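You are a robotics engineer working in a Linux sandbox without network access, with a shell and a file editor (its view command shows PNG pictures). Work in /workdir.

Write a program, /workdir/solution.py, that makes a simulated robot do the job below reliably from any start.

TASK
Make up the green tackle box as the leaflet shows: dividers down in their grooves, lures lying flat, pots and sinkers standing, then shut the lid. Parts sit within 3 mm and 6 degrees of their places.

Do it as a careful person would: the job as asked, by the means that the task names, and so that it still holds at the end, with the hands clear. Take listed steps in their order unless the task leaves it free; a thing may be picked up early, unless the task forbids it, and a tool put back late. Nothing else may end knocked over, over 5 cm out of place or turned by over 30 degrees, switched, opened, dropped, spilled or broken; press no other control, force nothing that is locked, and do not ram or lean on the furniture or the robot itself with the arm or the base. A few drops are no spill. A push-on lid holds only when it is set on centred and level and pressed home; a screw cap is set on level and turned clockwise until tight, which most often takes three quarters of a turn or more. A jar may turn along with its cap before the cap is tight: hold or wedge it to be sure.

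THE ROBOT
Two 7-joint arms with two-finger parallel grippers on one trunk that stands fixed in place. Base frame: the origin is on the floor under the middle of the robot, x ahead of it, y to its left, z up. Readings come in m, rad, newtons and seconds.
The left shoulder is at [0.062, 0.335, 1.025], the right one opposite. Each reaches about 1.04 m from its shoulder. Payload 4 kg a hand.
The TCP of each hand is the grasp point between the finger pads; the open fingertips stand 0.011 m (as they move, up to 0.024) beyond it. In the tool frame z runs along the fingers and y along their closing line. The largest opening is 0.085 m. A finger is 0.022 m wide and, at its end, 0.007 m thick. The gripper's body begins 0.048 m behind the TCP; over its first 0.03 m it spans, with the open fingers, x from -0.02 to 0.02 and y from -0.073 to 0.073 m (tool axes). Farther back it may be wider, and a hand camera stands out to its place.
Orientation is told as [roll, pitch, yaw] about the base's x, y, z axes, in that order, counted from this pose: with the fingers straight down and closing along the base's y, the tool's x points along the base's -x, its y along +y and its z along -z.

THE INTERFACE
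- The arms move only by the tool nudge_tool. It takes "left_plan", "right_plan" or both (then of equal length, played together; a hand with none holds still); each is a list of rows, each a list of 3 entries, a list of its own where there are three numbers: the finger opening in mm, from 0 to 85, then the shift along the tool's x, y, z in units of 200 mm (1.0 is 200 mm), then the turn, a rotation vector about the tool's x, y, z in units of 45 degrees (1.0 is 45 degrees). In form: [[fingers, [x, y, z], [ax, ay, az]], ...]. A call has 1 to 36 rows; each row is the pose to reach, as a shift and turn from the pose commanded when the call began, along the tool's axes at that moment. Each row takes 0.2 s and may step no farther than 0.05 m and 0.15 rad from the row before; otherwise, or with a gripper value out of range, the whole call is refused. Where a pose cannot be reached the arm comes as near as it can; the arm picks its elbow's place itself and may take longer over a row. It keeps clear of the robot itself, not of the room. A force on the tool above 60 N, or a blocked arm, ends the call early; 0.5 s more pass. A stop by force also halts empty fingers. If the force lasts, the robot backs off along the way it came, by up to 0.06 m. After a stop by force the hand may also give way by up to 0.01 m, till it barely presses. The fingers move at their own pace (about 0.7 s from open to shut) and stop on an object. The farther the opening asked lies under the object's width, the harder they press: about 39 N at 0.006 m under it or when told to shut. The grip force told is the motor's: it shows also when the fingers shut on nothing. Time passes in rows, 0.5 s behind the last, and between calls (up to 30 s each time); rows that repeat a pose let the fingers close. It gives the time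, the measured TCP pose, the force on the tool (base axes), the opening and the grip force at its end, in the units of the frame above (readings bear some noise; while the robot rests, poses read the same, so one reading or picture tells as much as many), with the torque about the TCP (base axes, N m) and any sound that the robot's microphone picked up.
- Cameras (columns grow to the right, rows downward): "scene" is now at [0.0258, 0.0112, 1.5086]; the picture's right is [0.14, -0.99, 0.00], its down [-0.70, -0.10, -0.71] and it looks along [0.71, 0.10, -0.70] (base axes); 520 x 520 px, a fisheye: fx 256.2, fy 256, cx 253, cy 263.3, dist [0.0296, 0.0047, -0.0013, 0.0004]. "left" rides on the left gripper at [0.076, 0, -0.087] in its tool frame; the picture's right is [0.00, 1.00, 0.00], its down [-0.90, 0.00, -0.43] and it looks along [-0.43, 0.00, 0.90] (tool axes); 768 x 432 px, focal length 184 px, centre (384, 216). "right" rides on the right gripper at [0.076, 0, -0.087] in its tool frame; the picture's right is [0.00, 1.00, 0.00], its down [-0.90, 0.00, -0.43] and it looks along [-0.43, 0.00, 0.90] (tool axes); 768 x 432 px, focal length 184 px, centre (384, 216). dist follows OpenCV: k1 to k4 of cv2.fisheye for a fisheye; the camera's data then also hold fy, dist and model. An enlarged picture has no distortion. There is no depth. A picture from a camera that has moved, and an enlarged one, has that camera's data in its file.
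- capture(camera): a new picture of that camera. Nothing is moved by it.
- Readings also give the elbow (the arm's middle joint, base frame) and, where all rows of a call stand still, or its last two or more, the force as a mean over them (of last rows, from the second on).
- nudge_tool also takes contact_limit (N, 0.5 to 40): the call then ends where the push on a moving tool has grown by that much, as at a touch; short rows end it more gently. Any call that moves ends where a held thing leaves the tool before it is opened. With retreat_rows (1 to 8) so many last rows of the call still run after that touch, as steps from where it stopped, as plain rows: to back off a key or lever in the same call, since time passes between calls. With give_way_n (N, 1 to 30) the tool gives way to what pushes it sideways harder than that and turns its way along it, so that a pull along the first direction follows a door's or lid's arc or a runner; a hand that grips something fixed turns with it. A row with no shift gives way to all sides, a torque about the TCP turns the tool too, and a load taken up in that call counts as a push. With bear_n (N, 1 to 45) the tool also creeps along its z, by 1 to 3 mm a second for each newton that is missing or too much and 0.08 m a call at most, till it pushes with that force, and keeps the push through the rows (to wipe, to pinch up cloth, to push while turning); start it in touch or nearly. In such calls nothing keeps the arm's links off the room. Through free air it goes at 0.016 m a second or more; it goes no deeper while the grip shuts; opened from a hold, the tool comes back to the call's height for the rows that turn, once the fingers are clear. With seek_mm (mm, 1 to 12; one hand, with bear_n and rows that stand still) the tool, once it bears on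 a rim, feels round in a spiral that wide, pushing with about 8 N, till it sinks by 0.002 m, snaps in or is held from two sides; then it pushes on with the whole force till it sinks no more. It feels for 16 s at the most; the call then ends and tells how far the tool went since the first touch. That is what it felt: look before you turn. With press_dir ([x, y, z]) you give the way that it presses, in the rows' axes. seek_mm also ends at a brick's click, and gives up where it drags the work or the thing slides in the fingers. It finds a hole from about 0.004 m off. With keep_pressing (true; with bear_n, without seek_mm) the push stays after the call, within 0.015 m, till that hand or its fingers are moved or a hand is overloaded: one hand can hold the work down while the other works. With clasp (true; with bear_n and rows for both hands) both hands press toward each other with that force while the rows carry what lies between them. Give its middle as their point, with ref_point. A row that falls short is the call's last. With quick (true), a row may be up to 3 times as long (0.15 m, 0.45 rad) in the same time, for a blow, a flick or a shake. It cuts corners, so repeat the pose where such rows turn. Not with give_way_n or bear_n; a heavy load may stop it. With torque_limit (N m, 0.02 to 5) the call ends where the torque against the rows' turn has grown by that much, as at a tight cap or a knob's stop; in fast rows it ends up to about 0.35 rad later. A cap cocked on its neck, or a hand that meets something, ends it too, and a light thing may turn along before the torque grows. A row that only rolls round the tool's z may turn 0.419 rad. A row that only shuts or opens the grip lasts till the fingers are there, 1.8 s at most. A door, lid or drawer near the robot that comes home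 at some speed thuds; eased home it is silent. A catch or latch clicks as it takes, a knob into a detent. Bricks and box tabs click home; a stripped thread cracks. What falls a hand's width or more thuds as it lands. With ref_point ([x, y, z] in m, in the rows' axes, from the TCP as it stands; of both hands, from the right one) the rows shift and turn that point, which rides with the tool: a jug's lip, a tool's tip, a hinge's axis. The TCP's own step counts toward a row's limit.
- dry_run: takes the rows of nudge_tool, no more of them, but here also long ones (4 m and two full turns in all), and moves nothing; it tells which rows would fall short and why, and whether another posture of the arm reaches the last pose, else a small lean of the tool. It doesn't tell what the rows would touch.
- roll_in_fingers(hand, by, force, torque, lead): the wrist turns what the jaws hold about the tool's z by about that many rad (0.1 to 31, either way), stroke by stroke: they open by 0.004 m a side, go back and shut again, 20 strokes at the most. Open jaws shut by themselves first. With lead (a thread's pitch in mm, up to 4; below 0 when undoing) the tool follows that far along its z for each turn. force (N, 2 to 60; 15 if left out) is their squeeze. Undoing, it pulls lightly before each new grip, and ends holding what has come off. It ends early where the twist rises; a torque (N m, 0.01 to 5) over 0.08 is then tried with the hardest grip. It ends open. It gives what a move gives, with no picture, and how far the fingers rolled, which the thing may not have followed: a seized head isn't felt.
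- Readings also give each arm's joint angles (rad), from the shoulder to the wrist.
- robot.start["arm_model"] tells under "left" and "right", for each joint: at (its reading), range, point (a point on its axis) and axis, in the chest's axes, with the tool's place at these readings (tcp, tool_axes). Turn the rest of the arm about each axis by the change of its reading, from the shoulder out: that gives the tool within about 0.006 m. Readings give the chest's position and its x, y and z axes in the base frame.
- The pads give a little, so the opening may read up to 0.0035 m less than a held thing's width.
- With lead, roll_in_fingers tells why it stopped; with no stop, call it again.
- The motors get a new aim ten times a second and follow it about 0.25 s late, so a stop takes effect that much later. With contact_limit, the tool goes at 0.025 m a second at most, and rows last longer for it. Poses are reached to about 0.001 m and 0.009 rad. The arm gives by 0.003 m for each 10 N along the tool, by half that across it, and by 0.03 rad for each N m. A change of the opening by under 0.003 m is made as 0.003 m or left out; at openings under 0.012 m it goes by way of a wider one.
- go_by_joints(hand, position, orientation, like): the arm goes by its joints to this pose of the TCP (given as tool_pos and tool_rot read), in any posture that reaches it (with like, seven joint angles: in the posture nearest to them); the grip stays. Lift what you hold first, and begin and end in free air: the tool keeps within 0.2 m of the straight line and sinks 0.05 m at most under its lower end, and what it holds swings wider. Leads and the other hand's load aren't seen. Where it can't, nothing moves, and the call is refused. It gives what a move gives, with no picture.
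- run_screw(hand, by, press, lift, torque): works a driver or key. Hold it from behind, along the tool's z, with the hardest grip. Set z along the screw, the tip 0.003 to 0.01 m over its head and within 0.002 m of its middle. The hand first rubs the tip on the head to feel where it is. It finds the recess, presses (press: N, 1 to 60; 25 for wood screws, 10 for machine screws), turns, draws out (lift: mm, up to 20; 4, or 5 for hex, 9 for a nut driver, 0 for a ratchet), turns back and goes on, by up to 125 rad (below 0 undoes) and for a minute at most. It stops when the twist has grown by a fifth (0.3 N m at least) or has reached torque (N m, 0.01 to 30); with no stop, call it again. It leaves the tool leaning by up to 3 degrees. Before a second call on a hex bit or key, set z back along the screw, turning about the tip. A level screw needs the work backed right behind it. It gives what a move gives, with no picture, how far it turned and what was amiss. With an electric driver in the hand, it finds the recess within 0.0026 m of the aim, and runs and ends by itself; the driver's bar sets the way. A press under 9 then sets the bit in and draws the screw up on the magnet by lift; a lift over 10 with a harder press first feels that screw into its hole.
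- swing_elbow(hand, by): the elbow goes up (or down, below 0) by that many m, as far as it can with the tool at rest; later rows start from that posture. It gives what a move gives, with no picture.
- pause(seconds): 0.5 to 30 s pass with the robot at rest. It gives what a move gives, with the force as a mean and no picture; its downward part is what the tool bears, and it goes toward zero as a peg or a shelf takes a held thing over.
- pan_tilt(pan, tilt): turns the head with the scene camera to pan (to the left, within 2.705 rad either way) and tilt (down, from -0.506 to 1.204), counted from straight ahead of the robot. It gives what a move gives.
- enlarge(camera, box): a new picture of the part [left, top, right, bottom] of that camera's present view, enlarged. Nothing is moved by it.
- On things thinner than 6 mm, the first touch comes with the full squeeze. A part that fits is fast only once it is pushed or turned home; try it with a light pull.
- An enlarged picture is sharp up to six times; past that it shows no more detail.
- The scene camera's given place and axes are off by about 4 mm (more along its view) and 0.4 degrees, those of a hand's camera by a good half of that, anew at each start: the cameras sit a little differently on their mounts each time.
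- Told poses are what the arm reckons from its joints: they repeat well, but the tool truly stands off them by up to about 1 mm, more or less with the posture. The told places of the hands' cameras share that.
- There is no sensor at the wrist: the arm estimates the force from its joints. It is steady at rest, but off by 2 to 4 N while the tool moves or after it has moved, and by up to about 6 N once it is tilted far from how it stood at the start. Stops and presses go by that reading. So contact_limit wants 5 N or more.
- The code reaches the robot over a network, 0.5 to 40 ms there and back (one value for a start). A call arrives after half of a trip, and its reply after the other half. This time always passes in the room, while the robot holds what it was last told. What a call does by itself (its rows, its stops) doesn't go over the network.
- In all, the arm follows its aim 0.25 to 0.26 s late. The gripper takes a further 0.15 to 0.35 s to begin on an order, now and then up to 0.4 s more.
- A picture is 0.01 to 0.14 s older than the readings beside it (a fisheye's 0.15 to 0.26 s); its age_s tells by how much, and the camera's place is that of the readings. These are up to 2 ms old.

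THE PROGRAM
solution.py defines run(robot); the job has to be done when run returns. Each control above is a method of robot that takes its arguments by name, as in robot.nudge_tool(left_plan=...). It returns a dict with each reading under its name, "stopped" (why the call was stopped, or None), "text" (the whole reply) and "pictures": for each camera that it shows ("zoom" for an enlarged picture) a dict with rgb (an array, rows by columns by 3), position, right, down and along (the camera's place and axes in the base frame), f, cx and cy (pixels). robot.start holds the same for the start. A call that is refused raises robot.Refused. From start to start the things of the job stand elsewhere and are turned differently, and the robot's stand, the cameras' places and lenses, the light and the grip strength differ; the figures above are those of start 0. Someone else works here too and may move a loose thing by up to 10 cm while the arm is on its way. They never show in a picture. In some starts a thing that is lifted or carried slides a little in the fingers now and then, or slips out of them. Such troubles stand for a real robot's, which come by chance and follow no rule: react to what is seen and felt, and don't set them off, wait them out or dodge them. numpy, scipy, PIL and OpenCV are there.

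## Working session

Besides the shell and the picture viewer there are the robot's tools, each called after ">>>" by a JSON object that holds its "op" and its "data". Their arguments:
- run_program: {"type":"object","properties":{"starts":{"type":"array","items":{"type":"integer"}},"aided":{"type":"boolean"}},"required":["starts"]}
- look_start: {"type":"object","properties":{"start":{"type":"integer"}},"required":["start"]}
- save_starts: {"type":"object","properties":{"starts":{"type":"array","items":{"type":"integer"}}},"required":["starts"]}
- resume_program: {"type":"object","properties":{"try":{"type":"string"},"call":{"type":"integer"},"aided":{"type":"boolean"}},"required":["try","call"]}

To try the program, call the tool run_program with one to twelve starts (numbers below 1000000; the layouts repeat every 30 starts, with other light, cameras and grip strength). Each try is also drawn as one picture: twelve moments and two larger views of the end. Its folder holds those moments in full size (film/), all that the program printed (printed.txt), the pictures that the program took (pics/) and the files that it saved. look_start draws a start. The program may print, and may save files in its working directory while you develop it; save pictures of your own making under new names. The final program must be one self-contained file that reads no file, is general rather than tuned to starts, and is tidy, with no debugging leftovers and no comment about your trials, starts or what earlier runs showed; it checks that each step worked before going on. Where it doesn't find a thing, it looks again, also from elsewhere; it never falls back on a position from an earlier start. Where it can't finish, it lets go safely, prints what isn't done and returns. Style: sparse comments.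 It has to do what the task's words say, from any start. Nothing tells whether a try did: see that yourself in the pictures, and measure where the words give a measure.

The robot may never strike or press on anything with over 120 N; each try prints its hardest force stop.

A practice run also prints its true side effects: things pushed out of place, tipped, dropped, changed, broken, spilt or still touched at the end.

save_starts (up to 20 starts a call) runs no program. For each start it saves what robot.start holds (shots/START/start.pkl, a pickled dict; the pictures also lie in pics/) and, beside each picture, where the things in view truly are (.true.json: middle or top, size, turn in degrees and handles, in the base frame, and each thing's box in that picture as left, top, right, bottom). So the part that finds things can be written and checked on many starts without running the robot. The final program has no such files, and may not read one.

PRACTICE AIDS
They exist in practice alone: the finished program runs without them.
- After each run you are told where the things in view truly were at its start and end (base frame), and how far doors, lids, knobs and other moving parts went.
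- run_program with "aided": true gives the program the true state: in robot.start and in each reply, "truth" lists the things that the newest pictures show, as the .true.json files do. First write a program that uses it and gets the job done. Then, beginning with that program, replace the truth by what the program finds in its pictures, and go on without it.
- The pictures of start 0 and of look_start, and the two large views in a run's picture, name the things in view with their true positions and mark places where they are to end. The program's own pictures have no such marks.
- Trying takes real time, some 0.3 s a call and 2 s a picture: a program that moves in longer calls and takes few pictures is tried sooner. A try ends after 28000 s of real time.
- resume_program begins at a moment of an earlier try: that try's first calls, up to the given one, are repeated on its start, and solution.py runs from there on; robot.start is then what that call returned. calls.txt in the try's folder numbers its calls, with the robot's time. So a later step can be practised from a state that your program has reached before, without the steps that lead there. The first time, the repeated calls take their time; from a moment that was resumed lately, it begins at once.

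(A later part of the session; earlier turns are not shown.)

```bash
cd /workdir && cat src/d_rig.py src/e_plan.py
```

```text
# ---------------------------------------------------------------- the robot

class Trouble(Exception):
    """A step didn't go as planned."""


def finger_lines(opening):
    """Sharp edges of both fingers, in the tool's frame."""
    lines = np.array([[(11, 1.6, -33), (11, 1.6, -6)], [(11, 6.7, -32), (11, 6.7, -14)],
                      [(-11, 0.1, -28), (-11, 0.1, -7)], [(7.5, 9.2, -6.7), (7.5, 11, -6.7)],
                      [(11, 0.6, -3), (11, 6, -3)]]) + [0, opening / 2, tip_depth(opening)]
    return [(line * [1, s, 1] * MM, ANY) for s in (-1, 1) for line in lines]


class Rig:
    """Moves the arms and takes pictures."""

    def __init__(self, robot):
        self.robot, self.now = robot, robot.start
        self.chains = {hand: Chain(robot.start, hand) for hand in HANDS}
        self.asked = {hand: min(85.0, self.width(hand)) for hand in HANDS}
        self.mounts = {hand: inverse(self.tool(hand)) @ View(robot.start["pictures"][hand]).camera for hand in HANDS}
        self.head = None

    def tool(self, hand):
        return pose(self.now[hand + "_tool_pos"],
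                    Rotation.from_euler("xyz", self.now[hand + "_tool_rot"]).as_matrix() @ DOWN)

    def joints(self, hand):
        return np.array(self.now[hand + "_joint angles"])

    def width(self, hand):
        return self.now[hand + "_width"] / MM

    def follow(self, hand, poses, touch=None):
        """One row for each pose; tells whether it ended at a touch of so many newtons."""
        steps = inverse(self.tool(hand)) @ np.array(poses)
        rows = [[float(self.asked[hand]), (step[:3, 3] / 0.2).tolist(),
                 (Rotation.from_matrix(step[:3, :3]).as_rotvec() / (45 * DEG)).tolist()] for step in steps]
        try:
            self.now = self.robot.nudge_tool(**{hand + "_plan": rows}, **({"contact_limit": touch} if touch else {}))
        except self.robot.Refused as refusal:
            raise Trouble(str(refusal))
        stopped = self.now["stopped"]
        if stopped and not (touch and "as was asked" in stopped):
            raise Trouble(stopped)
        return bool(stopped)

    def slide(self, hand, T, stride=0.02, touch=None):
        start = self.tool(hand)
        way, spin = T[:3, 3] - start[:3, 3], Rotation.from_matrix(T[:3, :3] @ start[:3, :3].T).as_rotvec()
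        rows = int(min(36, 1 + max(np.linalg.norm(way) / stride, np.linalg.norm(spin) / 0.12)))
        return self.follow(hand, [pose(start[:3, 3] + way * s, turn(spin * s) @ start[:3, :3])
                                  for s in np.arange(1, rows + 1) / rows], touch)

    def nudge(self, hand, by, stride=0.02, touch=None):
        return self.slide(hand, shifted(self.tool(hand), by), stride, touch)

    def approach(self, hand, T, stride=0.02):
        if self.slide(hand, T, stride, touch=10):
            raise Trouble("something is in the fingers' way")

    def settle(self, hand, T, within=0.3 * MM):
        """Goes to T and works off what friction in the joints leaves over."""
        for _ in range(5):
            miss = apply(self.tool(hand), Z * 0.024) - apply(T, Z * 0.024)
            if np.linalg.norm(miss * [1, 1, 0.5]) < within and apart(self.tool(hand), T)[1] < 0.5 * DEG:
                return
            self.approach(hand, T)
        if apart(self.tool(hand), T)[0] > 2 * MM:
            raise Trouble("the arm falls short")

    def grip(self, hand, opening):
        self.asked[hand] = min(opening, 85)
        self.follow(hand, [self.tool(hand)])
        return self.width(hand)

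    def swing(self, hand, q, halvings=3):
        T = self.chains[hand].forward(q)[0][0]
        try:
            self.now = self.robot.go_by_joints(
                hand=hand, position=T[:3, 3].tolist(), like=q.tolist(),
                orientation=Rotation.from_matrix(T[:3, :3] @ DOWN).as_euler("xyz").tolist())
        except self.robot.Refused as refusal:
            if not halvings:
                raise Trouble(str(refusal))
            for stop in ((self.joints(hand) + q) / 2, q):
                self.swing(hand, stop, halvings - 1)
        if self.now["stopped"]:
            raise Trouble(self.now["stopped"])

    def look(self, hand, points):
        """The hand camera's picture of the part of its view that holds the points."""
        camera = self.tool(hand) @ self.mounts[hand]
        local = apply(inverse(camera), points)
        size = np.array([768, 432])
        pixels = np.clip(size / 2 + 183.5 * local[:, :2] / np.maximum(local[:, 2:], 0.01), 0, size)
        half = size * np.clip((np.ptp(pixels, axis=0) / size).max() / 2, 1 / 12, 0.49)
        middle = np.clip((pixels.min(0) + pixels.max(0)) / 2, half, size - half)
        reply = self.robot.enlarge(camera=hand, box=np.rint([middle - half, middle + half]).astype(int).ravel().tolist())
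        return View(reply["pictures"]["zoom"], camera, placed(self.tool(hand), gripper(self.width(hand))))

    def calibrate(self, hand):
        """Finds how the hand's camera sits on its mount, from where it sees the fingers."""
        sights, mount = [], self.mounts[hand]
        for opening in (85, 20):
            width = self.grip(hand, opening)
            view = self.look(hand, apply(self.tool(hand), corners((-11, 11), (-width / 2 - 22, width / 2 + 22), (-20, 30))))
            view.camera, view.blockers = mount, view.blockers[:0]
            sights.append((view, finger_lines(width)))
        moves = shifts(7 * MM, mount[:3, 0], mount[:3, 1]) + shifts(12 * MM, mount[:3, 2])
        T, _ = fit(pose(), sights, moves)
        T, quality = fit(T, sights, [move / 5 for move in moves] + turns(0.1 * DEG, X, Y) + turns(0.4 * DEG, Z))
        if quality > 0.5:
            self.mounts[hand] = inverse(T) @ mount
        return quality > 0.5

    def overlook(self, place, half):
        """The scene camera's picture of what lies round a place."""
        if self.head is None:
            self.now = self.robot.pan_tilt(pan=0.0, tilt=0.9)
            self.head = self.robot.capture(camera="scene")["pictures"]["scene"]
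        head = self.head
        x, y, z = (np.dot(place - head["position"], head[k]) for k in ("right", "down", "along"))
        angle = np.arctan2(np.hypot(x, y), z)
        middle = [head["cx"], head["cy"]] + unit(np.array([x, y])) * head["f"] * angle * (1 + head["dist"][0] * angle ** 2)
        box = np.clip(np.rint([middle - half, middle + half]), 0, len(head["rgb"]))
        return View(self.robot.enlarge(camera="scene", box=box.astype(int).ravel().tolist())["pictures"]["zoom"])


# ---------------------------------------------------------------- planning

SINKER_DROP = 6.3 * MM
FLIP = pose(rot=turn(X * np.pi))


class World:
    """What stands where. Packed parts are kept by their place in the leaflet, in the box's frame."""

    def __init__(self):
        self.front = self.wall = self.box = self.lid = self.rack = None
        self.cards, self.loose, self.packed = [], [], {}

    def floors(self):
        table = block((self.front / MM, self.back() / MM), (-1200, self.wall / MM), (TABLE / MM - 40, TABLE / MM))
        return np.vstack([table, placed(self.box, BOX_BODY[0])])

    def back(self):
        return max([self.front + 0.63] + [card[0, 3] + 0.17 for card in self.cards])

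    def room(self):
        wall, back = self.wall / MM, self.back() / MM
        return np.vstack([block((-500, 1500), (wall, wall + 300), (0, 2500), 8),
                          block((back, back + 300), (-1500, 1500), (0, 2500), 12),
                          block((-150, 147), (-600, 600), (0, 900), 8), block((-60, 70), (-60, 60), (0, 1600), 20)]
                         + [placed(card, CARD_BODY) for card in self.cards])

    def part(self, slot):
        return Thing(LEAFLET[slot][0], self.box @ self.packed[slot], sure=True)

    def things(self, without=None):
        return [thing for thing in self.loose + [self.part(slot) for slot in self.packed]
                if without is None or thing.kind is not without.kind or apart(thing.T, without.T)[0] > MM]

    def parts(self, without=None):
        return np.vstack([placed(self.box, BOX_BODY[1:])] + ([] if self.rack is None else [placed(self.rack, RACK_BODY)])
                         + [placed(thing.T, thing.kind.body) for thing in self.things(without)])

    def obstacles(self, without=None):
        return np.vstack([self.room(), self.parts(without), placed(lid_pose(self.box, self.lid), LID_BODY)])

    def blocks(self):
        return np.vstack([self.floors(), self.obstacles()])

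    def screens(self, without=None):
        """The blocks that can't be seen through."""
        return np.vstack([self.parts(without), placed(lid_pose(self.box, self.lid), LID_OPAQUE)])

    def off_box(self, place):
        """How far outside the box's outline a place lies."""
        return (np.abs(apply(inverse(self.box), place))[:2] - [0.123, 0.0605]).max()

    def move_box(self, T):
        for thing in self.loose:
            if self.off_box(thing.place) < 0:
                thing.T = T @ inverse(self.box) @ thing.T
        self.box = T

    def seat(self, slot):
        _, row, number = LEAFLET[slot]
        return self.box @ pose(np.array([groove(number), row * ROW, FLOOR]) * MM)

    def releases(self, slot):
        """The poses in which a part may be let go at its seat."""
        kind = LEAFLET[slot][0]
        return spun(shifted(self.seat(slot), Z * SINKER_DROP * (kind is SINKER)), 5 if kind.form == "pot" else 180)


class Hold:
    """A way to hold a part: a point of it lies at pad (across, up from the tip); all in mm."""

    def __init__(self, point, rot, width, pad=(0, 0), price=0.0):
        self.width, self.price = width, price
        self.tool = pose((np.array(point) - rot @ [pad[0], 0, tip_depth(width) - pad[1]]) * MM, rot)


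def pitched(pitch, heading=0, roll=0):
    return turn(Z * heading * DEG) @ turn(X * roll * DEG) @ turn(Y * pitch * DEG) @ DOWN


PITCHES = (0, 12, -12, 25, -25, 40, -40)


def packing_holds(kind):
    """The holds that leave the fingers room at the part's seat."""
    def corner(pitch):
        return -11 * np.clip(pitch / 45, -1, 1), 0

    if kind is DIVIDER:
        return [Hold((0, 0, 29.5), pitched(pitch, 90), 2.5, (0, bite - abs(pitch) / 15), price)
                for pitch in PITCHES for bite, price in ((13, 0), (6, 3))]
    if kind is SINKER:
        return [Hold((0, 0, 13.5), pitched(45), 14, corner(45))]
    if kind.round:
        return [Hold((0, 0, z - abs(pitch) / 30), pitched(pitch), 28, corner(pitch), price)
                for pitch in PITCHES for z, price in ((19, 0), (22.5, 4))]
    return [Hold((12 * (kind is not CRANK), 0, 4.5), pitched(pitch, heading), kind.width, corner(pitch))
            for pitch in PITCHES for heading in (0, 180)]


def all_holds(kind):
    """Every sound pinch on a part, from all sides and with any part of the pads."""
    across, ends, faces = np.eye(3), turn(X * 90 * DEG), turn(Z * 90 * DEG)
    if kind is DIVIDER:
        pinches = [((0, y, z), faces, 2.5, abs(y) / 30) for y in (0, -18, 18) for z in (8, 21.5)]
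        pinches += [((0, 0, z), across, 55, 0.5) for z in (5.5, 14.75, 24)]
        pinches += [((0, y, 14.75), ends, 29.5, 0.5 + abs(y) / 30) for y in (0, -15, 15)]
    elif kind is SINKER:
        pinches = [((0, 0, 7), across, 16, 0), ((0, 0, 13), across, 14.5, 1), ((0, 0, 11), ends, 22, 2)]
    elif kind.round:
        pinches = [((0, 0, z), across, 27.5, price) for z, price in ((13, 0), (22, 0.3), (24, 2), (4, 1.5))]
        pinches += [((x, 0, 13), ends, 26, 0.5 - x / 5) for x in (0, -9)]
    else:
        pinches = [((x, 0, kind.height / 2 / MM), turn(Z * yaw * DEG) @ turn(X * roll * DEG), kind.width,
                    abs(yaw) / 12 + abs(roll) / 10 + abs(x - 10) / 10)
                   for x in (10, 0) for yaw in (0, 25, -25) for roll in (0, 15, -15)]
    pads = [((0, 9), 0), ((0, 5), 0.2), ((0, 2), 0.8), ((7, 4), 0.6), ((-7, 4), 0.6), ((9.5, 1.5), 1.5), ((-9.5, 1.5), 1.5)]
    return [Hold(point, frame @ turn(Y * angle * DEG) @ DOWN @ turn(Z * flip), width, pad, price + extra)
            for point, frame, width, price in pinches for angle in range(0, 360, 15) for flip in (0, np.pi)
            for pad, extra in pads[:2 if width < 3 else None]]


class Stance:
    """How a hand meets a part: the part's pose, the opening, the way up and the arm's posture up there."""

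    def __init__(self, price, hand, hold, T, opening, lift, q):
        self.price, self.hand, self.hold, self.T = price, hand, hold, T
        self.opening, self.lift, self.q = opening, lift, q


def cheapest(stances):
    return min(stances, key=lambda stance: stance.price, default=None)


def lean_price(tools):
    lean = np.arccos(np.clip(-tools[..., 2, 2], -1, 1)) / DEG
    return np.where(lean < 62, (lean / 42) ** 2, np.inf)


class Planner:
    SWIVELS = np.array([0, 0.35, -0.35, 0.7, -0.7, 1.1, -1.1])

    def __init__(self, rig, world):
        self.rig, self.world = rig, world

    def other_arm(self, hand, parked=False):
        other = HANDS[hand == "left"]
        T, links = self.rig.chains[other].links(PARKED if parked else self.rig.joints(other))
        return np.vstack([links[0], placed(T[0], block((-70, 70), (-70, 70), (-240, 25), 25))])

    def postures(self, hand, paths, fixed):
        """For each path of tool poses, the price and the first posture of the arm's best way along it."""
        chain, count = self.rig.chains[hand], len(self.SWIVELS)
        swivel, q, first = np.tile(self.SWIVELS, len(paths)), None, None
        price, fixed = 0.4 * np.abs(swivel), np.vstack([fixed, self.world.floors(), self.other_arm(hand, parked=True)])
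        for T in np.repeat(paths, count, axis=0).transpose(1, 0, 2, 3):
            before = q
            q, sound = chain.solve(T, swivel, q)
            first = q if first is None else first
            gap = clearance(chain.links(q)[1], fixed)
            sound &= (gap > 0) & (np.abs(q[:, 6]) < 2.85) & (np.abs(q[:, 5]) > 0.25) & (q[:, 3] > 0.3)
            if before is not None:
                sound &= np.abs(q - before).max(1) < 1
            strain = 6 * np.maximum(0, 0.75 - q[:, 3]) + 2 * np.maximum(0, 0.6 - np.abs(q[:, 5])) + 0.05 * q[:, 6] ** 2
            price += np.where(sound, strain + 60 * (0.03 - gap), np.inf) / paths.shape[1]
        best = price.reshape(-1, count).argmin(1) + count * np.arange(len(paths))
        return price[best], first[best]

    def stances(self, hold, poses, margins, fixed, body=None, slanted=False):
        """Each hand's best stance at one of the poses, the fingers open by one of the margins (mm)."""
        poses = poses[np.isfinite(lean_price(poses @ hold.tool))]
        shut = placed(poses @ hold.tool, gripper(hold.width))
        room = clearance(shut, self.world.floors()) if len(poses) else np.zeros(0)
        if (room > -MM).any():
            poses, room = (a[(room > -MM) & (clearance(shut, fixed) > 0.2 * MM)] for a in (poses, room))
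        if not (room > -MM).any():
            return {}
        tools = poses @ hold.tool
        lifts, price = np.tile(0.07 * Z, (len(poses), 1)), lean_price(tools) + np.maximum(0, 1 - room / MM)
        if slanted:
            lifts, price = np.vstack([lifts, -0.11 * tools[:, :3, 2]]), np.append(price, price + 1)
            poses, tools = np.tile(poses, (2, 1, 1)), np.tile(tools, (2, 1, 1))
        paths = np.repeat(tools[:, None], 6, axis=1)
        paths[..., :3, 3] += lifts[:, None] * np.array([1, 0.7, 0.45, 0.25, 0.1, 0])[:, None]
        gaps = np.array([clearance(placed(paths, gripper(min(85, hold.width + margin))).reshape(len(paths), -1, 16), fixed)
                         for margin in margins])
        tight = np.where(gaps > 0.2 * MM, 3 / (1 + np.abs(gaps) / MM) - 20 * gaps + 0.7 * np.arange(len(margins))[:, None], np.inf)
        price += tight.min(0)
        if body is not None:
            load = placed(paths[:, :3] @ inverse(hold.tool), body).reshape(len(paths), -1, 16)
            price[clearance(load, fixed) < -1.5 * MM] = np.inf
        free, found = np.flatnonzero(np.isfinite(price)), {}
        for hand in HANDS if len(free) else ():
            strain, q = self.postures(hand, paths[free][:, [0, -1]], fixed)
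            best = (strain + price[free]).argmin()
            k = free[best]
            if np.isfinite(strain[best]):
                found[hand] = Stance(strain[best] + price[k], hand, hold, poses[k],
                                     min(85, hold.width + margins[tight[:, k].argmin()]), lifts[k], q[best])
        return found

    def picks(self, thing, hold, poses, fixed):
        return self.stances(hold, poses, (17, 9, 4), fixed, thing.kind.body, slanted=True)

    def puts(self, kind, hold, targets, fixed):
        boxed = self.world.off_box(targets[0, :3, 3]) < 0
        margin = {"divider": 6.5, "sinker": 4}.get(kind.form, 2) if boxed else 9
        return self.stances(hold, targets, (margin,), fixed, kind.body)

    def move(self, thing, targets, holds):
        """The cheapest stances in which one hand takes a thing and puts it at one of the targets, or None."""
        kind, fixed = thing.kind, self.world.obstacles(thing)
        poses = spun(thing.T, 15 if kind.round else 180 if kind is DIVIDER else 360)
        bounds = [hold.price + lean_price(poses @ hold.tool).min() + lean_price(targets @ hold.tool).min() for hold in holds]
        best, least = None, np.inf
        for k in np.argsort(bounds, kind="stable"):
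            if bounds[k] >= least - (1 if len(holds) > 100 else -0.6):
                break
            picks = self.picks(thing, holds[k], poses, fixed)
            puts = self.puts(kind, holds[k], targets, fixed) if picks else {}
            for hand in set(picks) & set(puts):
                price = holds[k].price + picks[hand].price + puts[hand].price
                if price < least:
                    best, least = (picks[hand], puts[hand]), price
        return best

    def spots(self, thing):
        """Clear places on the table within good reach, the handiest first."""
        spots = grid(np.arange(self.world.front + 0.09, 0.66, 0.03), np.arange(-0.4, 0.37, 0.04), [TABLE + 0.02])
        gap = clearance(rods(spots, spots + 0.15 * Z, 0)[:, None], self.world.obstacles(thing), 0.11)
        price = np.linalg.norm(spots[:, :2] - [0.47, 0], axis=1) - 5 * gap + 0.5 * np.linalg.norm(spots - thing.place, axis=1)
        kept = []
        for k in np.argsort(price):
            if gap[k] > 0.045 and all(np.linalg.norm(spots[k] - spot) > 0.1 for spot in kept):
                kept.append(spots[k])
        return [flat_pose(*spot[:2]) for spot in kept[:4]]

    def relay(self, thing):
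        """A move that stands a thing in the open, or at least lays it there; or None."""
        kind, holds, spots = thing.kind, all_holds(thing.kind), self.spots(thing)
        fixed, poses = self.world.obstacles(thing), spun(thing.T, 15 if kind.round else 360)
        holds = [hold for hold in holds if np.isfinite(lean_price(poses @ hold.tool)).any()]
        for rest in [pose()] + ([] if kind.fallen is None else [kind.fallen]):
            rests = [rest] + [rest @ pose(kind.middle) @ FLIP @ pose(-kind.middle)] * (not kind.round)
            for spot in spots:
                move = self.move(thing, np.vstack([spun(spot, 30) @ T for T in rests]), holds)
                if move:
                    return move

    def touch(self, T, holds, fixed):
        """The best stance for shut fingers that are to touch something at T, or None."""
        return cheapest([stance for hold in holds for stance in self.stances(hold, T[None], (0,), fixed).values()])

    def lookout(self, place, distance):
        """A hand, and postures in which its camera sees a place from all round; or None."""
        fixed, found = self.world.blocks(), []
        lid = placed(lid_pose(self.world.box, self.world.lid), LID_BODY)
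        ways = [pitched(0)] + [pitched(lean, heading) for lean in (17, 34, 50) for heading in range(0, 360, 30)]
        tools = np.array([spun(pose(place - rot[:, 2] * (distance + more), rot), 30) for more in (0, 0.04, 0.09) for rot in ways])
        blind = [np.mean([hidden(eye, place[None], lid) for eye in (ring @ self.rig.mounts["left"])[::2, :3, 3]]) for ring in tools]
        gap = clearance(placed(tools, gripper(85)).reshape(len(tools), -1, 16), fixed)
        price = 3 * lean_price(tools[:, 0]) + 6 * np.array(blind) + 25 * np.linalg.norm(tools[:, 0, :3, 3] - place, axis=1)
        free = np.flatnonzero(gap > 0.012)
        for hand, roll in itertools.product(HANDS, (0, 6)) if len(free) else ():
            strain, q = self.postures(hand, tools[free][:, [roll]], fixed)
            best = (strain + price[free]).argmin()
            found.append((strain[best] + price[free[best]], hand, q[best]))
        price, hand, q = min(found, key=lambda f: f[0], default=(np.inf, None, None))
        return (hand, [np.append(q[:6], roll) for roll in (-2.3, -0.77, 0.77, 2.3)]) if np.isfinite(price) else None

    def route(self, hand, goal, load):
        """Postures that lead to the goal without touching anything; load is in the tool's frame."""
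        chain, start = self.rig.chains[hand], self.rig.joints(hand)
        fixed = np.vstack([self.world.blocks(), self.other_arm(hand)])
        body = np.vstack([gripper(self.rig.width(hand)), *load])

        def gap(a, b):
            T, links = chain.links(np.linspace(a, b, 2 + int(np.abs(a - b)[:6].max() / 0.03 + abs(a - b)[6] / 0.15)))
            return clearance(np.concatenate([links, placed(T, body)], 1), fixed).min()

        def detours(q):
            T = chain.forward(q)[0][0]
            backed, sound = chain.solve(shifted(T, -0.09 * T[:3, 2])[None], q[2], q[None])
            return [q, *backed[sound], *(q + np.outer([0.15, 0.35], [0, -1, 0, 0, 0, 0, 0])),
                    np.concatenate([q[:1] - 0.5 * q[2], PARKED[1:6], q[6:]])]

        def length(path):
            return sum(np.abs(b - a).max() + 0.5 for a, b in itertools.pairwise(path) if a is not b)

        paths = sorted(([start, a, b, goal] for a in detours(start) for b in detours(goal)), key=length)
        ends, best = (gap(start, start), gap(goal, goal)), (-np.inf, None)
        for path in paths:
            needed = np.minimum([ends[0], min(ends) if path[1] is start or path[2] is goal else 1, ends[1]], 0.025) - 3 * MM
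            spare = min(gap(a, b) - least for (a, b), least in zip(itertools.pairwise(path), needed))
            best = max(best, (spare, path), key=lambda f: f[0])
            if spare >= 0:
                break
        if best[0] < -0.015:
            raise Trouble("no free way for the arm")
        return [b for a, b in itertools.pairwise(best[1]) if a is not b]
```

```bash
cd /workdir && cat src/f_job.py exp/dev.py exp/x.py exp/lid.py exp/roll.py t0.py t3.py t1.py t6.py t12.py dat.py b.sh build.py
```

```text
# ---------------------------------------------------------------- the job

def around(T, kind, margin):
    low, high = kind.cloud.min(0) / MM - margin, kind.cloud.max(0) / MM + margin
    return apply(T, corners(*zip(low, high)))


class Job:
    def __init__(self, robot):
        self.rig, self.world = Rig(robot), World()
        self.planner = Planner(self.rig, self.world)
        self.held = None

    def travel(self, hand, goal):
        load = [placed(self.held.T, self.held.kind.body)] if self.held else []
        for q in self.planner.route(hand, goal, load):
            self.rig.swing(hand, q)

    def park(self, hand):
        q = np.append(PARKED[:6], np.clip(self.rig.joints(hand)[6], -1.6, 1.6))
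        if np.abs(q - self.rig.joints(hand)).max() > 0.1:
            self.rig.swing(hand, q) if self.world.box is None else self.travel(hand, q)

    def survey(self):
        world = self.world
        views = [self.rig.overlook(np.array([x, y, TABLE]), half) for x, half in ((0.38, 64), (0.72, 56)) for y in (0.36, 0, -0.36)]
        scan = Scan(views)
        world.front, world.wall = scan.table_edges()
        scan.free &= (scan.points[..., 0] > world.front) & (scan.points[..., 1] < world.wall - 0.01)
        world.cards = scan.cards()
        for card in world.cards:
            scan.cover(placed(card, CARD_BODY), 3)
        scan.free &= scan.points[..., 0] < max(card[0, 3] for card in world.cards) + 0.17
        world.box, world.lid = scan.box()
        scan.cover(placed(world.box, [block((-123, 123), (-61, 64), (0, RIM))]), 3)
        scan.cover(placed(lid_pose(world.box, world.lid), LID_OPAQUE), 2)
        world.rack = scan.rack()
        scan.cover(placed(world.rack, [block((-98, 98), (-28, 28), (0, 36))]), 3)
        world.loose = [Thing(DIVIDER, world.rack @ slot) for slot in RACK_SLOTS]
        for kind in KINDS[1:]:
            world.loose += scan.things(kind, 3 if kind is SINKER else 1)

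    def see_thing(self, hand, thing, reach, spin):
        view = self.rig.look(hand, around(thing.T, thing.kind, reach / MM + 6))
        thing.T, thing.quality = refit(thing, view, reach, spin, [self.world.screens(thing), placed(thing.T, thing.kind.body)[:thing.kind is DIVIDER]])
        print("   see", thing.kind.name, round(thing.quality, 2))
        if thing.quality < 0.35:
            raise Trouble("not there")

    def see_box(self, hand, reach):
        world = self.world
        view = self.rig.look(hand, apply(world.box, corners((-130, 130), (-68, 68), RIM)))
        blockers = [placed(self.rig.tool(hand) @ self.held.T, self.held.kind.body)] if self.held else []
        box, quality = fit(world.box, [(view, BOX_SHAPE)], shifts(reach, X, Y) + shifts(2 * MM, Z) + turns(reach * 6, Z), blockers)
        print("   box", np.round((inverse(world.box) @ box)[:3, 3] / MM, 1), round(quality, 2))
        if quality < 0.4:
            raise Trouble("box not there")
        world.box = box
        return quality

    def see_held(self, hand):
        held, tool = self.held, self.rig.tool(hand)
        view = self.rig.look(hand, around(tool @ held.T, held.kind, 8))
        x, y, z = tool[:3, :3].T
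        T, quality = fit(tool @ held.T, [(view, held.kind.shape)], shifts(4 * MM, x, z) + shifts(MM, y) + turns(5 * DEG, y),
                         [placed(tool @ held.T, held.kind.body)[:held.kind is DIVIDER]])
        D = inverse(tool) @ T
        print("   held", np.round((D[:3, 3] - held.T[:3, 3]) / MM, 1), np.round(Rotation.from_matrix(D[:3, :3] @ held.T[:3, :3].T).as_rotvec() / DEG, 1), round(quality, 2))

    def take(self, hand, thing, hold, stance):
        rig = self.rig
        self.park(HANDS[hand == "left"])
        thing.T = stance.T
        self.travel(hand, stance.q)
        rig.grip(hand, hold.wide)
        self.see_thing(hand, thing, 14 * MM, 12 * DEG)
        rig.slide(hand, shifted(thing.T @ hold.tool, 0.35 * stance.lift))
        self.see_thing(hand, thing, 3 * MM, 3 * DEG)
        rig.settle(hand, shifted(thing.T @ hold.tool, 0.3 * stance.lift), 0.6 * MM)
        if rig.slide(hand, thing.T @ hold.tool, 0.008, contact_limit=10):
            raise Trouble("something is in the fingers' way")
        rig.settle(hand, thing.T @ hold.tool, 0.5 * MM)
        width = rig.grip(hand, hold.shut)
        print("   grip", round(width, 1), rig.now[hand + "_grip_force"])
        self.world.loose.remove(thing)
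        self.held = Thing(thing.kind, inverse(rig.tool(hand)) @ thing.T)
        self.see_held(hand)
        rig.slide(hand, shifted(rig.tool(hand), stance.lift))
        if rig.now["stopped"] or rig.width(hand) < hold.shut + 1:
            raise Trouble("lost")

    def put(self, hand, hold, stance, boxed):
        rig, world, kind = self.rig, self.world, self.held.kind
        local = inverse(world.box) @ stance.T
        self.travel(hand, stance.q)

        def goal(above=0.0):
            return shifted(world.box @ local if boxed else stance.T, above * Z) @ inverse(self.held.T)

        if boxed:
            self.see_box(hand, 14 * MM)
        above = 0.034 - SINKER_DROP * (kind is SINKER) if boxed else 0.016
        rig.slide(hand, goal(above + 0.002))
        self.see_held(hand)
        if boxed:
            self.see_box(hand, 2 * MM)
        rig.settle(hand, goal(above))
        stop = rig.slide(hand, goal(-0.5 * MM), 0.008, contact_limit=7)
        print("   down", np.round(apply(inverse(world.box @ local if boxed else stance.T), apply(rig.tool(hand) @ self.held.T, np.zeros(3))) / MM, 1), stop, rig.now[hand + "_force"], rig.width(hand))
        print("   open", rig.grip(hand, hold.loose))
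        self.held = None
        rig.slide(hand, shifted(rig.tool(hand), 0.025 * Z), 0.008)
        rig.slide(hand, shifted(rig.tool(hand), 0.045 * Z))
        return world.box @ local if boxed else stance.T

    def pack(self, slot):
        kind, world = LEAFLET[slot][0], self.world
        for _ in range(3):
            things, targets = [thing for thing in world.loose if thing.kind is kind], world.releases(slot)
            moves = [(self.planner.move(thing, targets), thing) for thing in things]
            moves = [(move, thing) for move, thing in moves if move]
            boxed = bool(moves)
            (price, hand, hold, pick, put), thing = min(moves, key=lambda m: m[0][0]) if boxed else (self.planner.relay(things[0], targets), things[0])
            print(slot, kind.name, hand, hold.pitch, round(price, 1), "box" if boxed else "relay")
            self.rig.robot.tag = kind.name
            self.take(hand, thing, hold, pick)
            T = self.put(hand, hold, put, boxed)
            if boxed:
                T = shifted(T, -Z * SINKER_DROP * (kind is SINKER))
                seen = Thing(kind, T)
                self.see_thing(hand, seen, 5 * MM, 6 * DEG)
                print("   seen", np.round((inverse(world.box) @ seen.T - inverse(world.box) @ T)[:3, 3] / MM, 1))
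                world.packed[slot] = inverse(world.box) @ T
                return
            world.loose.append(Thing(kind, T))

    def run(self):
        for hand in HANDS:
            self.park(hand)
            self.rig.calibrate(hand)
        self.survey()
        for slot in range(len(LEAFLET)):
            self.pack(slot)
        for hand in HANDS:
            self.park(hand)


import pickle
LOG = []
class Spy:
    """dev only: keeps pictures with readings and truth"""
    def __init__(s, robot):
        s.r = robot; s.start = robot.start; s.Refused = robot.Refused; s.last = robot.start; s.tag = ''; s.truth = robot.start.get('truth'); s.n = 0
    def __getattr__(s, name):
        def call(**kw):
            r = getattr(s.r, name)(**kw); s.n += 1
            if r.get('truth'): s.truth = r['truth']
            if name in ('enlarge', 'capture'):
                p = dict(list(r['pictures'].values())[0]); p['rgb'] = cv2.imencode('.png', p['rgb'])[1]
                f = sys._getframe(1); chain = []
                while f and len(chain) < 4: chain.append(f.f_code.co_name); f = f.f_back
                LOG.append(dict(pic=p, cam=kw['camera'], tag=s.tag, by=chain[1:], n=s.n, read={k: v for k, v in s.last.items() if k not in ('pictures', 'text', 'truth', 'arm_model')}, truth=r.get('truth')))
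            else:
                s.last = r
                extra = [l for l in r['text'].split('\n') if not l.startswith(('t:', 'left', 'right', 'chest', 'head', 'truth'))]
                if extra: print('   [%d %.0fs] %s' % (s.n, r['t'], ' | '.join(extra)[:200]))
            return r
        return call
    def save(s): pickle.dump(LOG, open('log.pkl', 'wb'))
    def things(s, name): return [t for t in s.truth if name in t['name']]
import sys

_fit=fit
def fit(T, sights, moves, blockers=()):
    r=_fit(T, sights, moves, blockers)
    if LOG and LOG[-1]['cam']!='scene' and len(sights)==1:
        LOG[-1].setdefault('fits',[]).append(dict(T0=T,T=r[0],q=r[1],camera=sights[0][0].camera,moves=moves,blockers=blockers,shape=sights[0][1]))
    return r

_print=print; _out=open('log.txt','w')
def print(*a): _print(*a,file=_out,flush=True)

def report(robot, job):
    robot.capture(camera='scene'); tr=robot.truth
    t=robot.things('tackle')[0]; B=flat_pose(*t['centre'][:2],t['yaw']*DEG)
    B=job.world.box.copy(); B[:3,3]=[*t['centre'][:2],TABLE]
    out=[]
    for u in tr:
        p=apply(inverse(B),u['centre'])/MM
        if 'tackle' in u['name']: continue
        e=min([(p[:2]-[groove(n),r*ROW] for k,r,n in LEAFLET if k.name in u['name'])][0],key=np.linalg.norm)
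        out.append(f"{u['name'].split()[1][:5]} {e[0]:.0f},{e[1]:.0f},z{p[2]:.0f},t{u['tilt']}"+(f",y{(u['yaw']-t['yaw']+90)%180-90:.0f}" if 'lure' in u['name'] else ''))
    print('END',' | '.join(out))
def run(robot):
    robot=Spy(robot); job=Job(robot); rig=job.rig
    import traceback
    try:
        for hand in HANDS: job.park(hand); rig.calibrate(hand)
        job.survey()
        for slot in range(len(LEAFLET)):
            try: job.pack(slot)
            except (Trouble,TypeError,IndexError) as e:
                print('TROUBLE',slot,repr(e)[:80],[(rig.tool(h)[:3,3]).round(3) for h in HANDS]); job.held=None
                for h in HANDS:
                    if rig.tool(h)[2,3]<0.82: rig.grip(h,rig.width(h)+4); rig.slide(h,shifted(rig.tool(h),0.07*Z))
        for hand in HANDS: job.park(hand)
        report(robot,job)
    except Exception:
        print(traceback.format_exc())
    robot.save()

def lid_path(box, opened, along, flip, pitch, lean):
    """Tool poses that straddle the lid's edge: the far finger tips it over, the near one lets it down."""
    path = []
    for angle in [*np.linspace(opened / DEG + 4, 84, 9), *np.linspace(68, 15 - 0.36 * lean, 13)]:
        leaning = turn(X * np.interp(angle, [20, 70], [lean, 0]) * DEG)
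        rot = leaning @ turn(Y * pitch * DEG) @ turn(Z * flip * DEG) @ DOWN
        edge = apply(lid_pose(np.eye(4), angle * DEG), np.array([along, 1 - LID_LENGTH, 1]) * MM)
        aside = leaning @ Y * (-10.5 if angle > 75 else 10.5)
        path.append(pose(edge + (aside - rot[:, 2] * (tip_depth(24) - np.interp(angle, [10, 60], [7, 12]))) * MM, rot))
    return box @ np.array(path)

def run(robot):
    robot=Spy(robot); job=Job(robot); rig=job.rig; w=job.world
    import traceback
    try:
        for hand in HANDS: job.park(hand); rig.calibrate(hand)
        job.survey()
        opts=list(itertools.product((-60,60),(0,180),(0,20,-20),(25,0)))
        paths=np.array([lid_path(w.box,w.lid,*o)[[0,8,14,21]] for o in opts])
        best=[]
        for h in HANDS:
            p,q=job.planner.postures(h,np.concatenate([np.array([[shifted(T,0.05*Z)] for T in paths[:,0]]),paths],1),w.room())
            p+=[(o[2]/20)**2+(o[3]==0) for o in opts]; k=p.argmin(); best.append((p[k],h,opts[k],q[k]))
        p,h,o,q=min(best,key=lambda b:b[0]); print(p,h,o)
        job.travel(h,q); rig.grip(h,24); job.see_box(h,14*MM)
        robot.tag='lid'; v=rig.look(h,apply(lid_pose(w.box,w.lid),corners((-130,130),(-135,0),0)))
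        print(find_lid(w.box,[v],[w.lid]),w.lid)
        path=lid_path(w.box,w.lid,*o)
        rig.slide(h,shifted(path[0],0.03*Z))
        rig.slide(h,path[0],0.008,contact_limit=8)
        for A in (path[1:9],path[9:16],path[16:]):
            rig.follow(h,A)
            print(rig.now[h+'_force']); robot.capture(camera=h); rig.overlook(w.box[:3,3],60)
        rig.slide(h,shifted(rig.tool(h),-0.012*w.box[:3,1]),0.002)
        robot.capture(camera=h); rig.overlook(w.box[:3,3],60)
        rig.slide(h,shifted(rig.tool(h),0.05*Z)); rig.grip(h,0)
        P=w.box@pose(np.array([0,-56,37+24.4])*MM,turn(Z*o[1]*DEG)@DOWN)
        rig.slide(h,shifted(P,0.03*Z)); robot.capture(camera=h)
        for f in (6,12,20,30,40,6):
            rig.slide(h,shifted(P,0.012*Z)); rig.slide(h,shifted(P,-0.03*Z),0.004,contact_limit=f)
            print(f,((inverse(w.box)@rig.tool(h))[:3,3]/MM-[0,0,24.4]).round(1),rig.now[h+'_force'])
        rig.slide(h,shifted(P,0.03*Z)); robot.capture(camera=h)
        rig.slide(h,shifted(P,0.1*Z)); job.park(h); rig.overlook(w.box[:3,3],60)
    except Exception:
        print(traceback.format_exc())
    robot.save()

def run(robot):
    robot=Spy(robot); job=Job(robot); rig=job.rig; w=job.world
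    import traceback
    try:
        for hand in HANDS: job.park(hand); rig.calibrate(hand)
        job.survey()
        for kind in (MINNOW,POPPER):
            robot.tag=kind.name; slot=[k for k,s in enumerate(LEAFLET) if s[0] is kind][0]
            things=[t for t in w.loose if t.kind is kind]
            m=things and job.planner.move(things[0],w.releases(slot))
            if not m: continue
            _,h,hold,pick,put=m
            job.take(h,things[0],hold,pick); th=Thing(kind,job.put(h,hold,put,True)); T0=th.T
            def state():
                v=rig.look(h,around(th.T,kind,10)); t=robot.things(kind.name)[0]
                th.T,q=refit(th,v,5*MM,4*DEG,[w.screens()]); r=find_roll(th,v)
                print('   t%d y%.1f est %s q%.2f f%.1f'%(t['tilt'],(inverse(T0)@th.T)[1,3]/MM,r if r is None else round(r/DEG,1),q,rig.now[h+'_force'][2]))
                return r,t['tilt']
            def tip(z): return th.T@pose(np.array([10,0,z+24.4])*MM,turn(Z*np.pi)@DOWN)
            state(); rig.grip(h,0)
            p,q=job.planner.postures(h,np.array([[tip(60),tip(16)]]),w.blocks()); print(kind.name,p)
            if not np.isfinite(p[0]): continue
            job.travel(h,q[0])
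            for n,aim in enumerate((-12,0,-26,0,-12,1.5,-26,-1.5,-12,3,-26,0,-12,0,-26,0)):
                rig.slide(h,tip(30)); r,t=state(); print('aim',aim)
                rig.settle(h,tip(20)); rig.slide(h,tip(11),0.003,contact_limit=5); rig.slide(h,shifted(rig.tool(h),-0.0008*Z))
                r=-27*DEG if r is None else max(r,-28*DEG)
                for k in range(3):
                    way=(r-aim*DEG)*kind.height*th.T[:3,1]
                    rig.slide(h,shifted(rig.tool(h),way),0.002); th.T=shifted(th.T,way/2)
                    r,t=state()
                    if r is None or abs(r-aim*DEG)<1.2*DEG or aim<-5: break
                rig.slide(h,shifted(rig.tool(h),0.004*Z),0.001)
            rig.slide(h,tip(30)); state(); rig.slide(h,tip(90)); w.packed[slot]=inverse(w.box)@th.T
    except Exception:
        print(traceback.format_exc())
    robot.save()
import sys,glob,os,time
for p in sorted(glob.glob('/workdir/src/[a-z]*.py')): exec(compile(open(p).read(),p,'exec'))
from dat import *
import geo
def draw(view,items,blockers=(),im=None,k=1):
    im=cv2.resize(view.rgb,None,fx=k,fy=k,interpolation=cv2.INTER_CUBIC) if im is None else im
    for T,shape in items:
        P,N,_=outline(T,shape,view,blockers)
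        for u in (view.project(P)+0.5)*k-0.5: cv2.circle(im,(int(u[0]*16),int(u[1]*16)),14,(255,0,255),-1,cv2.LINE_AA,4)
    return im
def crop(view,im,P,k=1,pad=20):
    u=view.project(np.array(P).reshape(-1,3))*k; a=np.maximum(u.min(0)-pad,0).astype(int); b=(u.max(0)+pad).astype(int)
    return im[a[1]:b[1],a[0]:b[0]]
def tbox(truth):
    t=[t for t in truth if 'tackle' in t['name']][0]; return flat_pose(*t['centre'][:2],t['yaw']*DEG)
def diff(T,T0):
    D=inverse(T0)@T; return np.r_[D[:3,3]/MM,Rotation.from_matrix(D[:3,:3]).as_rotvec()/DEG].round(2)
np.set_printoptions(suppress=True,linewidth=200)
def toolpose(read,h): return pose(read[h+'_tool_pos'],Rotation.from_euler('xyz',read[h+'_tool_rot']).as_matrix()@DOWN)
def rectify(view,T,us,vs,k=10,step=2):
    # plane z=0 of T, mm grid
    U=np.arange(us[0],us[1],1/k); V=np.arange(vs[0],vs[1],1/k)
    P=apply(T,grid(V,U,[0])[:,[1,0,2]]*MM).reshape(len(V),len(U),3)
    im=cv2.remap(view.rgb,view.project(P).astype(np.float32),None,cv2.INTER_CUBIC)
    im=(255*(im/255.)**0.6).astype(np.uint8)
    for u in range(int(np.ceil(us[0]/step))*step,us[1],step):
        for v in range(int(np.ceil(vs[0]/step))*step,vs[1],step):
            cv2.circle(im,(int((u-us[0])*k),int((v-vs[0])*k)),1 if (u%10 or v%10) else 3,(255,0,0),-1)
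    for u in range(int(np.ceil(us[0]/10))*10,us[1],10): cv2.putText(im,str(u),(int((u-us[0])*k),12),0,0.45,(0,0,255),1)
    for v in range(int(np.ceil(vs[0]/10))*10,vs[1],10): cv2.putText(im,str(v),(0,int((v-vs[0])*k)),0,0.45,(0,0,255),1)
    return im
from t0 import *
class FakeRobot:
    def __init__(s,st): s.start=st
def kind_of(name): return [k for k in KINDS if k.name.split()[0 if k is not DIVIDER else 0] in name and k.name in name][0]
ENV=pickle.load(open('env.pkl','rb')) if os.path.exists('env.pkl') else {}
def world(s):
    tr=geo.truth(s); w=World(); w.box=tbox(tr); w.lid=125*DEG
    xs=[t['centre'][0] for t in tr]
    w.front,w.wall,w.cards=ENV.get(s,(min(xs)-0.07,max(0.5,max(t['centre'][1] for t in tr)+0.07),[]))
    for t in tr:
        if 'tackle' in t['name']: continue
        k=[k for k in KINDS if k.name in t['name']][0]
        w.loose.append(Thing(k,flat_pose(*t['centre'][:2],t['yaw']*DEG,TABLE+0.006*(k is DIVIDER))))
    D=[t.T for t in w.loose if t.kind is DIVIDER]
    w.rack=flat_pose(*np.mean([T[:2,3] for T in D],0),yaw_of(D[0]))
    return w
if __name__=='__main__':
  for s in map(int,sys.argv[1:]) if sys.argv[1:] else range(30):
    rig=Rig(FakeRobot(geo.start(s))); w=world(s); P=Planner(rig,w); out=[]; t=time.time()
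    for slot,(kind,_,_) in enumerate(LEAFLET):
        tg=w.releases(slot)
        best=None
        for th in [x for x in w.loose if x.kind is kind]:
            m=P.move(th,tg)
            if m and (best is None or m[0]<best[0][0]): best=(m,th)
            if best and best[0][0]<4: break
        if best: m,th=best; out.append(f"{m[1][0].upper()}{m[2].pitch}:{m[0]:.0f}")
        else: th=[x for x in w.loose if x.kind is kind][0]; m=P.relay(th,tg); out.append(f'({kind.name[:3]} {m[1][0].upper()}{m[2].pitch})' if m else '--'+kind.name[:3]+'--')
        w.loose.remove(th); w.packed[slot]=inverse(w.box)@w.seat(slot)
    print(s,' '.join(out),f'{time.time()-t:.0f}s',flush=True)
from t0 import *
runs=sorted(os.path.basename(r) for r in glob.glob('runs/01[23]_*'))
ims=[]
for r in runs:
    L=load(r); V=[View(e['pic']) for e in L if e['tag']=='tile']; s=int(r.split('start')[1]); t=time.time()
    m=Scan(V); front,wall=m.table_edges(); m.free&=(m.points[...,0]>front)&(m.points[...,1]<wall-0.01)
    cards=m.cards(); m.cover(np.vstack([placed(c,CARD_BODY) for c in cards]),3); m.free&=m.points[...,0]<max(c[0,3] for c in cards)+0.17
    for c in cards:
        T,q=fit(c,[(v,CARD_SHAPE) for v in V],shifts(3*MM,X,Y)+turns(8*DEG,c[:3,1])); print('   card',((c[:2,3]-[front,wall])/MM).round(),round(yaw_of(c)/DEG,1),diff(T,c)[4],round(q,2),end='')
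    print(); B,ang=m.box(); m.cover(placed(B,[block((-123,123),(-61,64),(0,34))]),3); m.cover(placed(lid_pose(B,ang),LID_OPAQUE),2)
    R=m.rack(); m.cover(placed(R,[block((-98,98),(-28,28),(0,36))]),3)
    th=[t_ for k in KINDS for t_ in m.things(k,4 if k is SINKER else 1)]
    tr=geo.truth(s); d=diff(B,tbox(tr)); off=B[:3,3]-tbox(tr)[:3,3]
    out=[]
    for x in th:
        c=[u for u in tr if x.kind.name in u['name']]; e=min([np.linalg.norm((x.place-off-u['centre'])[:2]) for u in c],default=-1)/MM
        out.append(f"{x.kind.name[:3]}{'' if x.upright else '*'} {e:.0f}/{x.quality:.2f}")
    print(s,f'{front:.3f} {wall:.3f}',len(cards),d[[0,1,5]],round(ang/DEG),' '.join(out),round(time.time()-t,1))
    im=np.clip(np.exp(m.log-np.median(m.log[300:450,100:900].reshape(-1,3),0))*110-12,0,255); im[~m.free]=im[~m.free]*0.6+[0,0,70]
    ims.append(im[::-1,::-1])
mont(ims,4,scale=0.42)
from t0 import *
L=load(sys.argv[1]); sel=[(i,e) for i,e in enumerate(L) if any(k in e['tag'] for k in sys.argv[2].split(',')) and e['cam']!='scene' and (len(sys.argv)<6 or any(k in e['by'][0] for k in sys.argv[5].split(',')))]
a,b=int(sys.argv[3]),int(sys.argv[4])
ims=[]
for i,e in sel[a:b]:
    im=(255*(e['pic']['rgb']/255.)**0.8).astype(np.uint8)
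    for f in e.get('fits',[])[-2:]:
        v=View(e['pic'],f['camera'],placed(toolpose(e['read'],e['cam']),gripper(e['read'][e['cam']+'_width']*1e3))); draw(v,[(f['T'],f['shape'])],f['blockers'],im)
    cv2.putText(im,f"{i} {e['by'][0]} "+' '.join('%.2f'%f['q'] for f in e.get('fits',[])[-2:]),(5,25),0,0.8,(255,255,0),2); ims.append(im)
mont(ims,3,scale=0.62)
from t0 import *
def views(r,tag):
    L=load(r); mounts={}
    for e in L:
        if 'fits' in e and e['cam']!='scene': mounts[e['cam']]=inverse(toolpose(e['read'],e['cam']))@e['fits'][0]['camera']
    for e in L:
        if tag in e['tag'] and e['cam']!='scene' and e['truth']:
            t=[t for t in e['truth'] if tag in t['name']]; W=toolpose(e['read'],e['cam'])
            if t and e['cam'] in mounts: yield View(e['pic'],W@mounts[e['cam']],placed(W,gripper(e['read'][e['cam']+'_width']*1e3))),t[0],e
if __name__=='__main__':
  for kind,tag in ((MINNOW,'minnow'),(POPPER,'popper'),(CRANK,'crank')):
    out=[]
    for r in ('019_start13','019_start48','016_start14','022_start9','023_start2'):
        for v,t,e in views(r,tag):
            if t['tilt']>3 or e['by'][0]!='see_thing' or len(out)>9: continue
            T=pose(np.array(t['centre'])-Z*0.008,turn(Z*t['yaw']*DEG)); T,q=refit(Thing(kind,T),v,4*MM,3*DEG)
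            L={'minnow':78,'popper':78,'crank':54}[tag]; z={'minnow':14.2,'popper':14.6,'crank':15.6}[tag]
            best=max(((fit(T@pose(np.array([x0*L,1,z])*MM),[(v,[(lathe([(r1,0)]),np.array([-.3,1,-.7])+0.15),(lathe([(r2,0)]),-BRIGHT)])],shifts(4*MM,T[:3,0],T[:3,1])),r1,r2) for x0 in (0.3,0.38) for r1 in (2.6,3,3.4) for r2 in (1.2,1.5)),key=lambda f:f[0][1])
            out.append([*((inverse(T)@best[0][0])[:2,3]/MM),best[0][1],best[1],best[2],apply(inverse(T),v.eye)[0]/MM,q])
    print(tag); print(np.round(out,2))
import pickle,cv2,numpy as np
def load(r):
    L=pickle.load(open(f'/workdir/runs/{r}/log.pkl','rb'))
    for e in L:
        if 'pic' in e: e['pic']['rgb']=cv2.imdecode(e['pic']['rgb'],1)
    return L
def mont(ims,cols,out='/workdir/v.png',scale=1):
    h=max(i.shape[0] for i in ims); w=max(i.shape[1] for i in ims); rows=-(-len(ims)//cols)
    M=np.zeros((h*rows,w*cols,3),np.uint8)
    for k,i in enumerate(ims):
        if i.ndim==2: i=np.dstack([i]*3)
        M[k//cols*h:k//cols*h+i.shape[0],k%cols*w:k%cols*w+i.shape[1]]=np.clip(i,0,255)
    if scale!=1: M=cv2.resize(M,None,fx=scale,fy=scale,interpolation=cv2.INTER_AREA)
    cv2.imwrite(out,M[...,::-1])
python /workdir/build.py a_base b_arm bb_things c_see cc_find d_rig e_plan f_job "$@"
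import sys
parts=sys.argv[1:]
open('/workdir/solution.py','w').write(''.join(open(p if '/' in p else f'/workdir/src/{p}.py').read() for p in parts))
```

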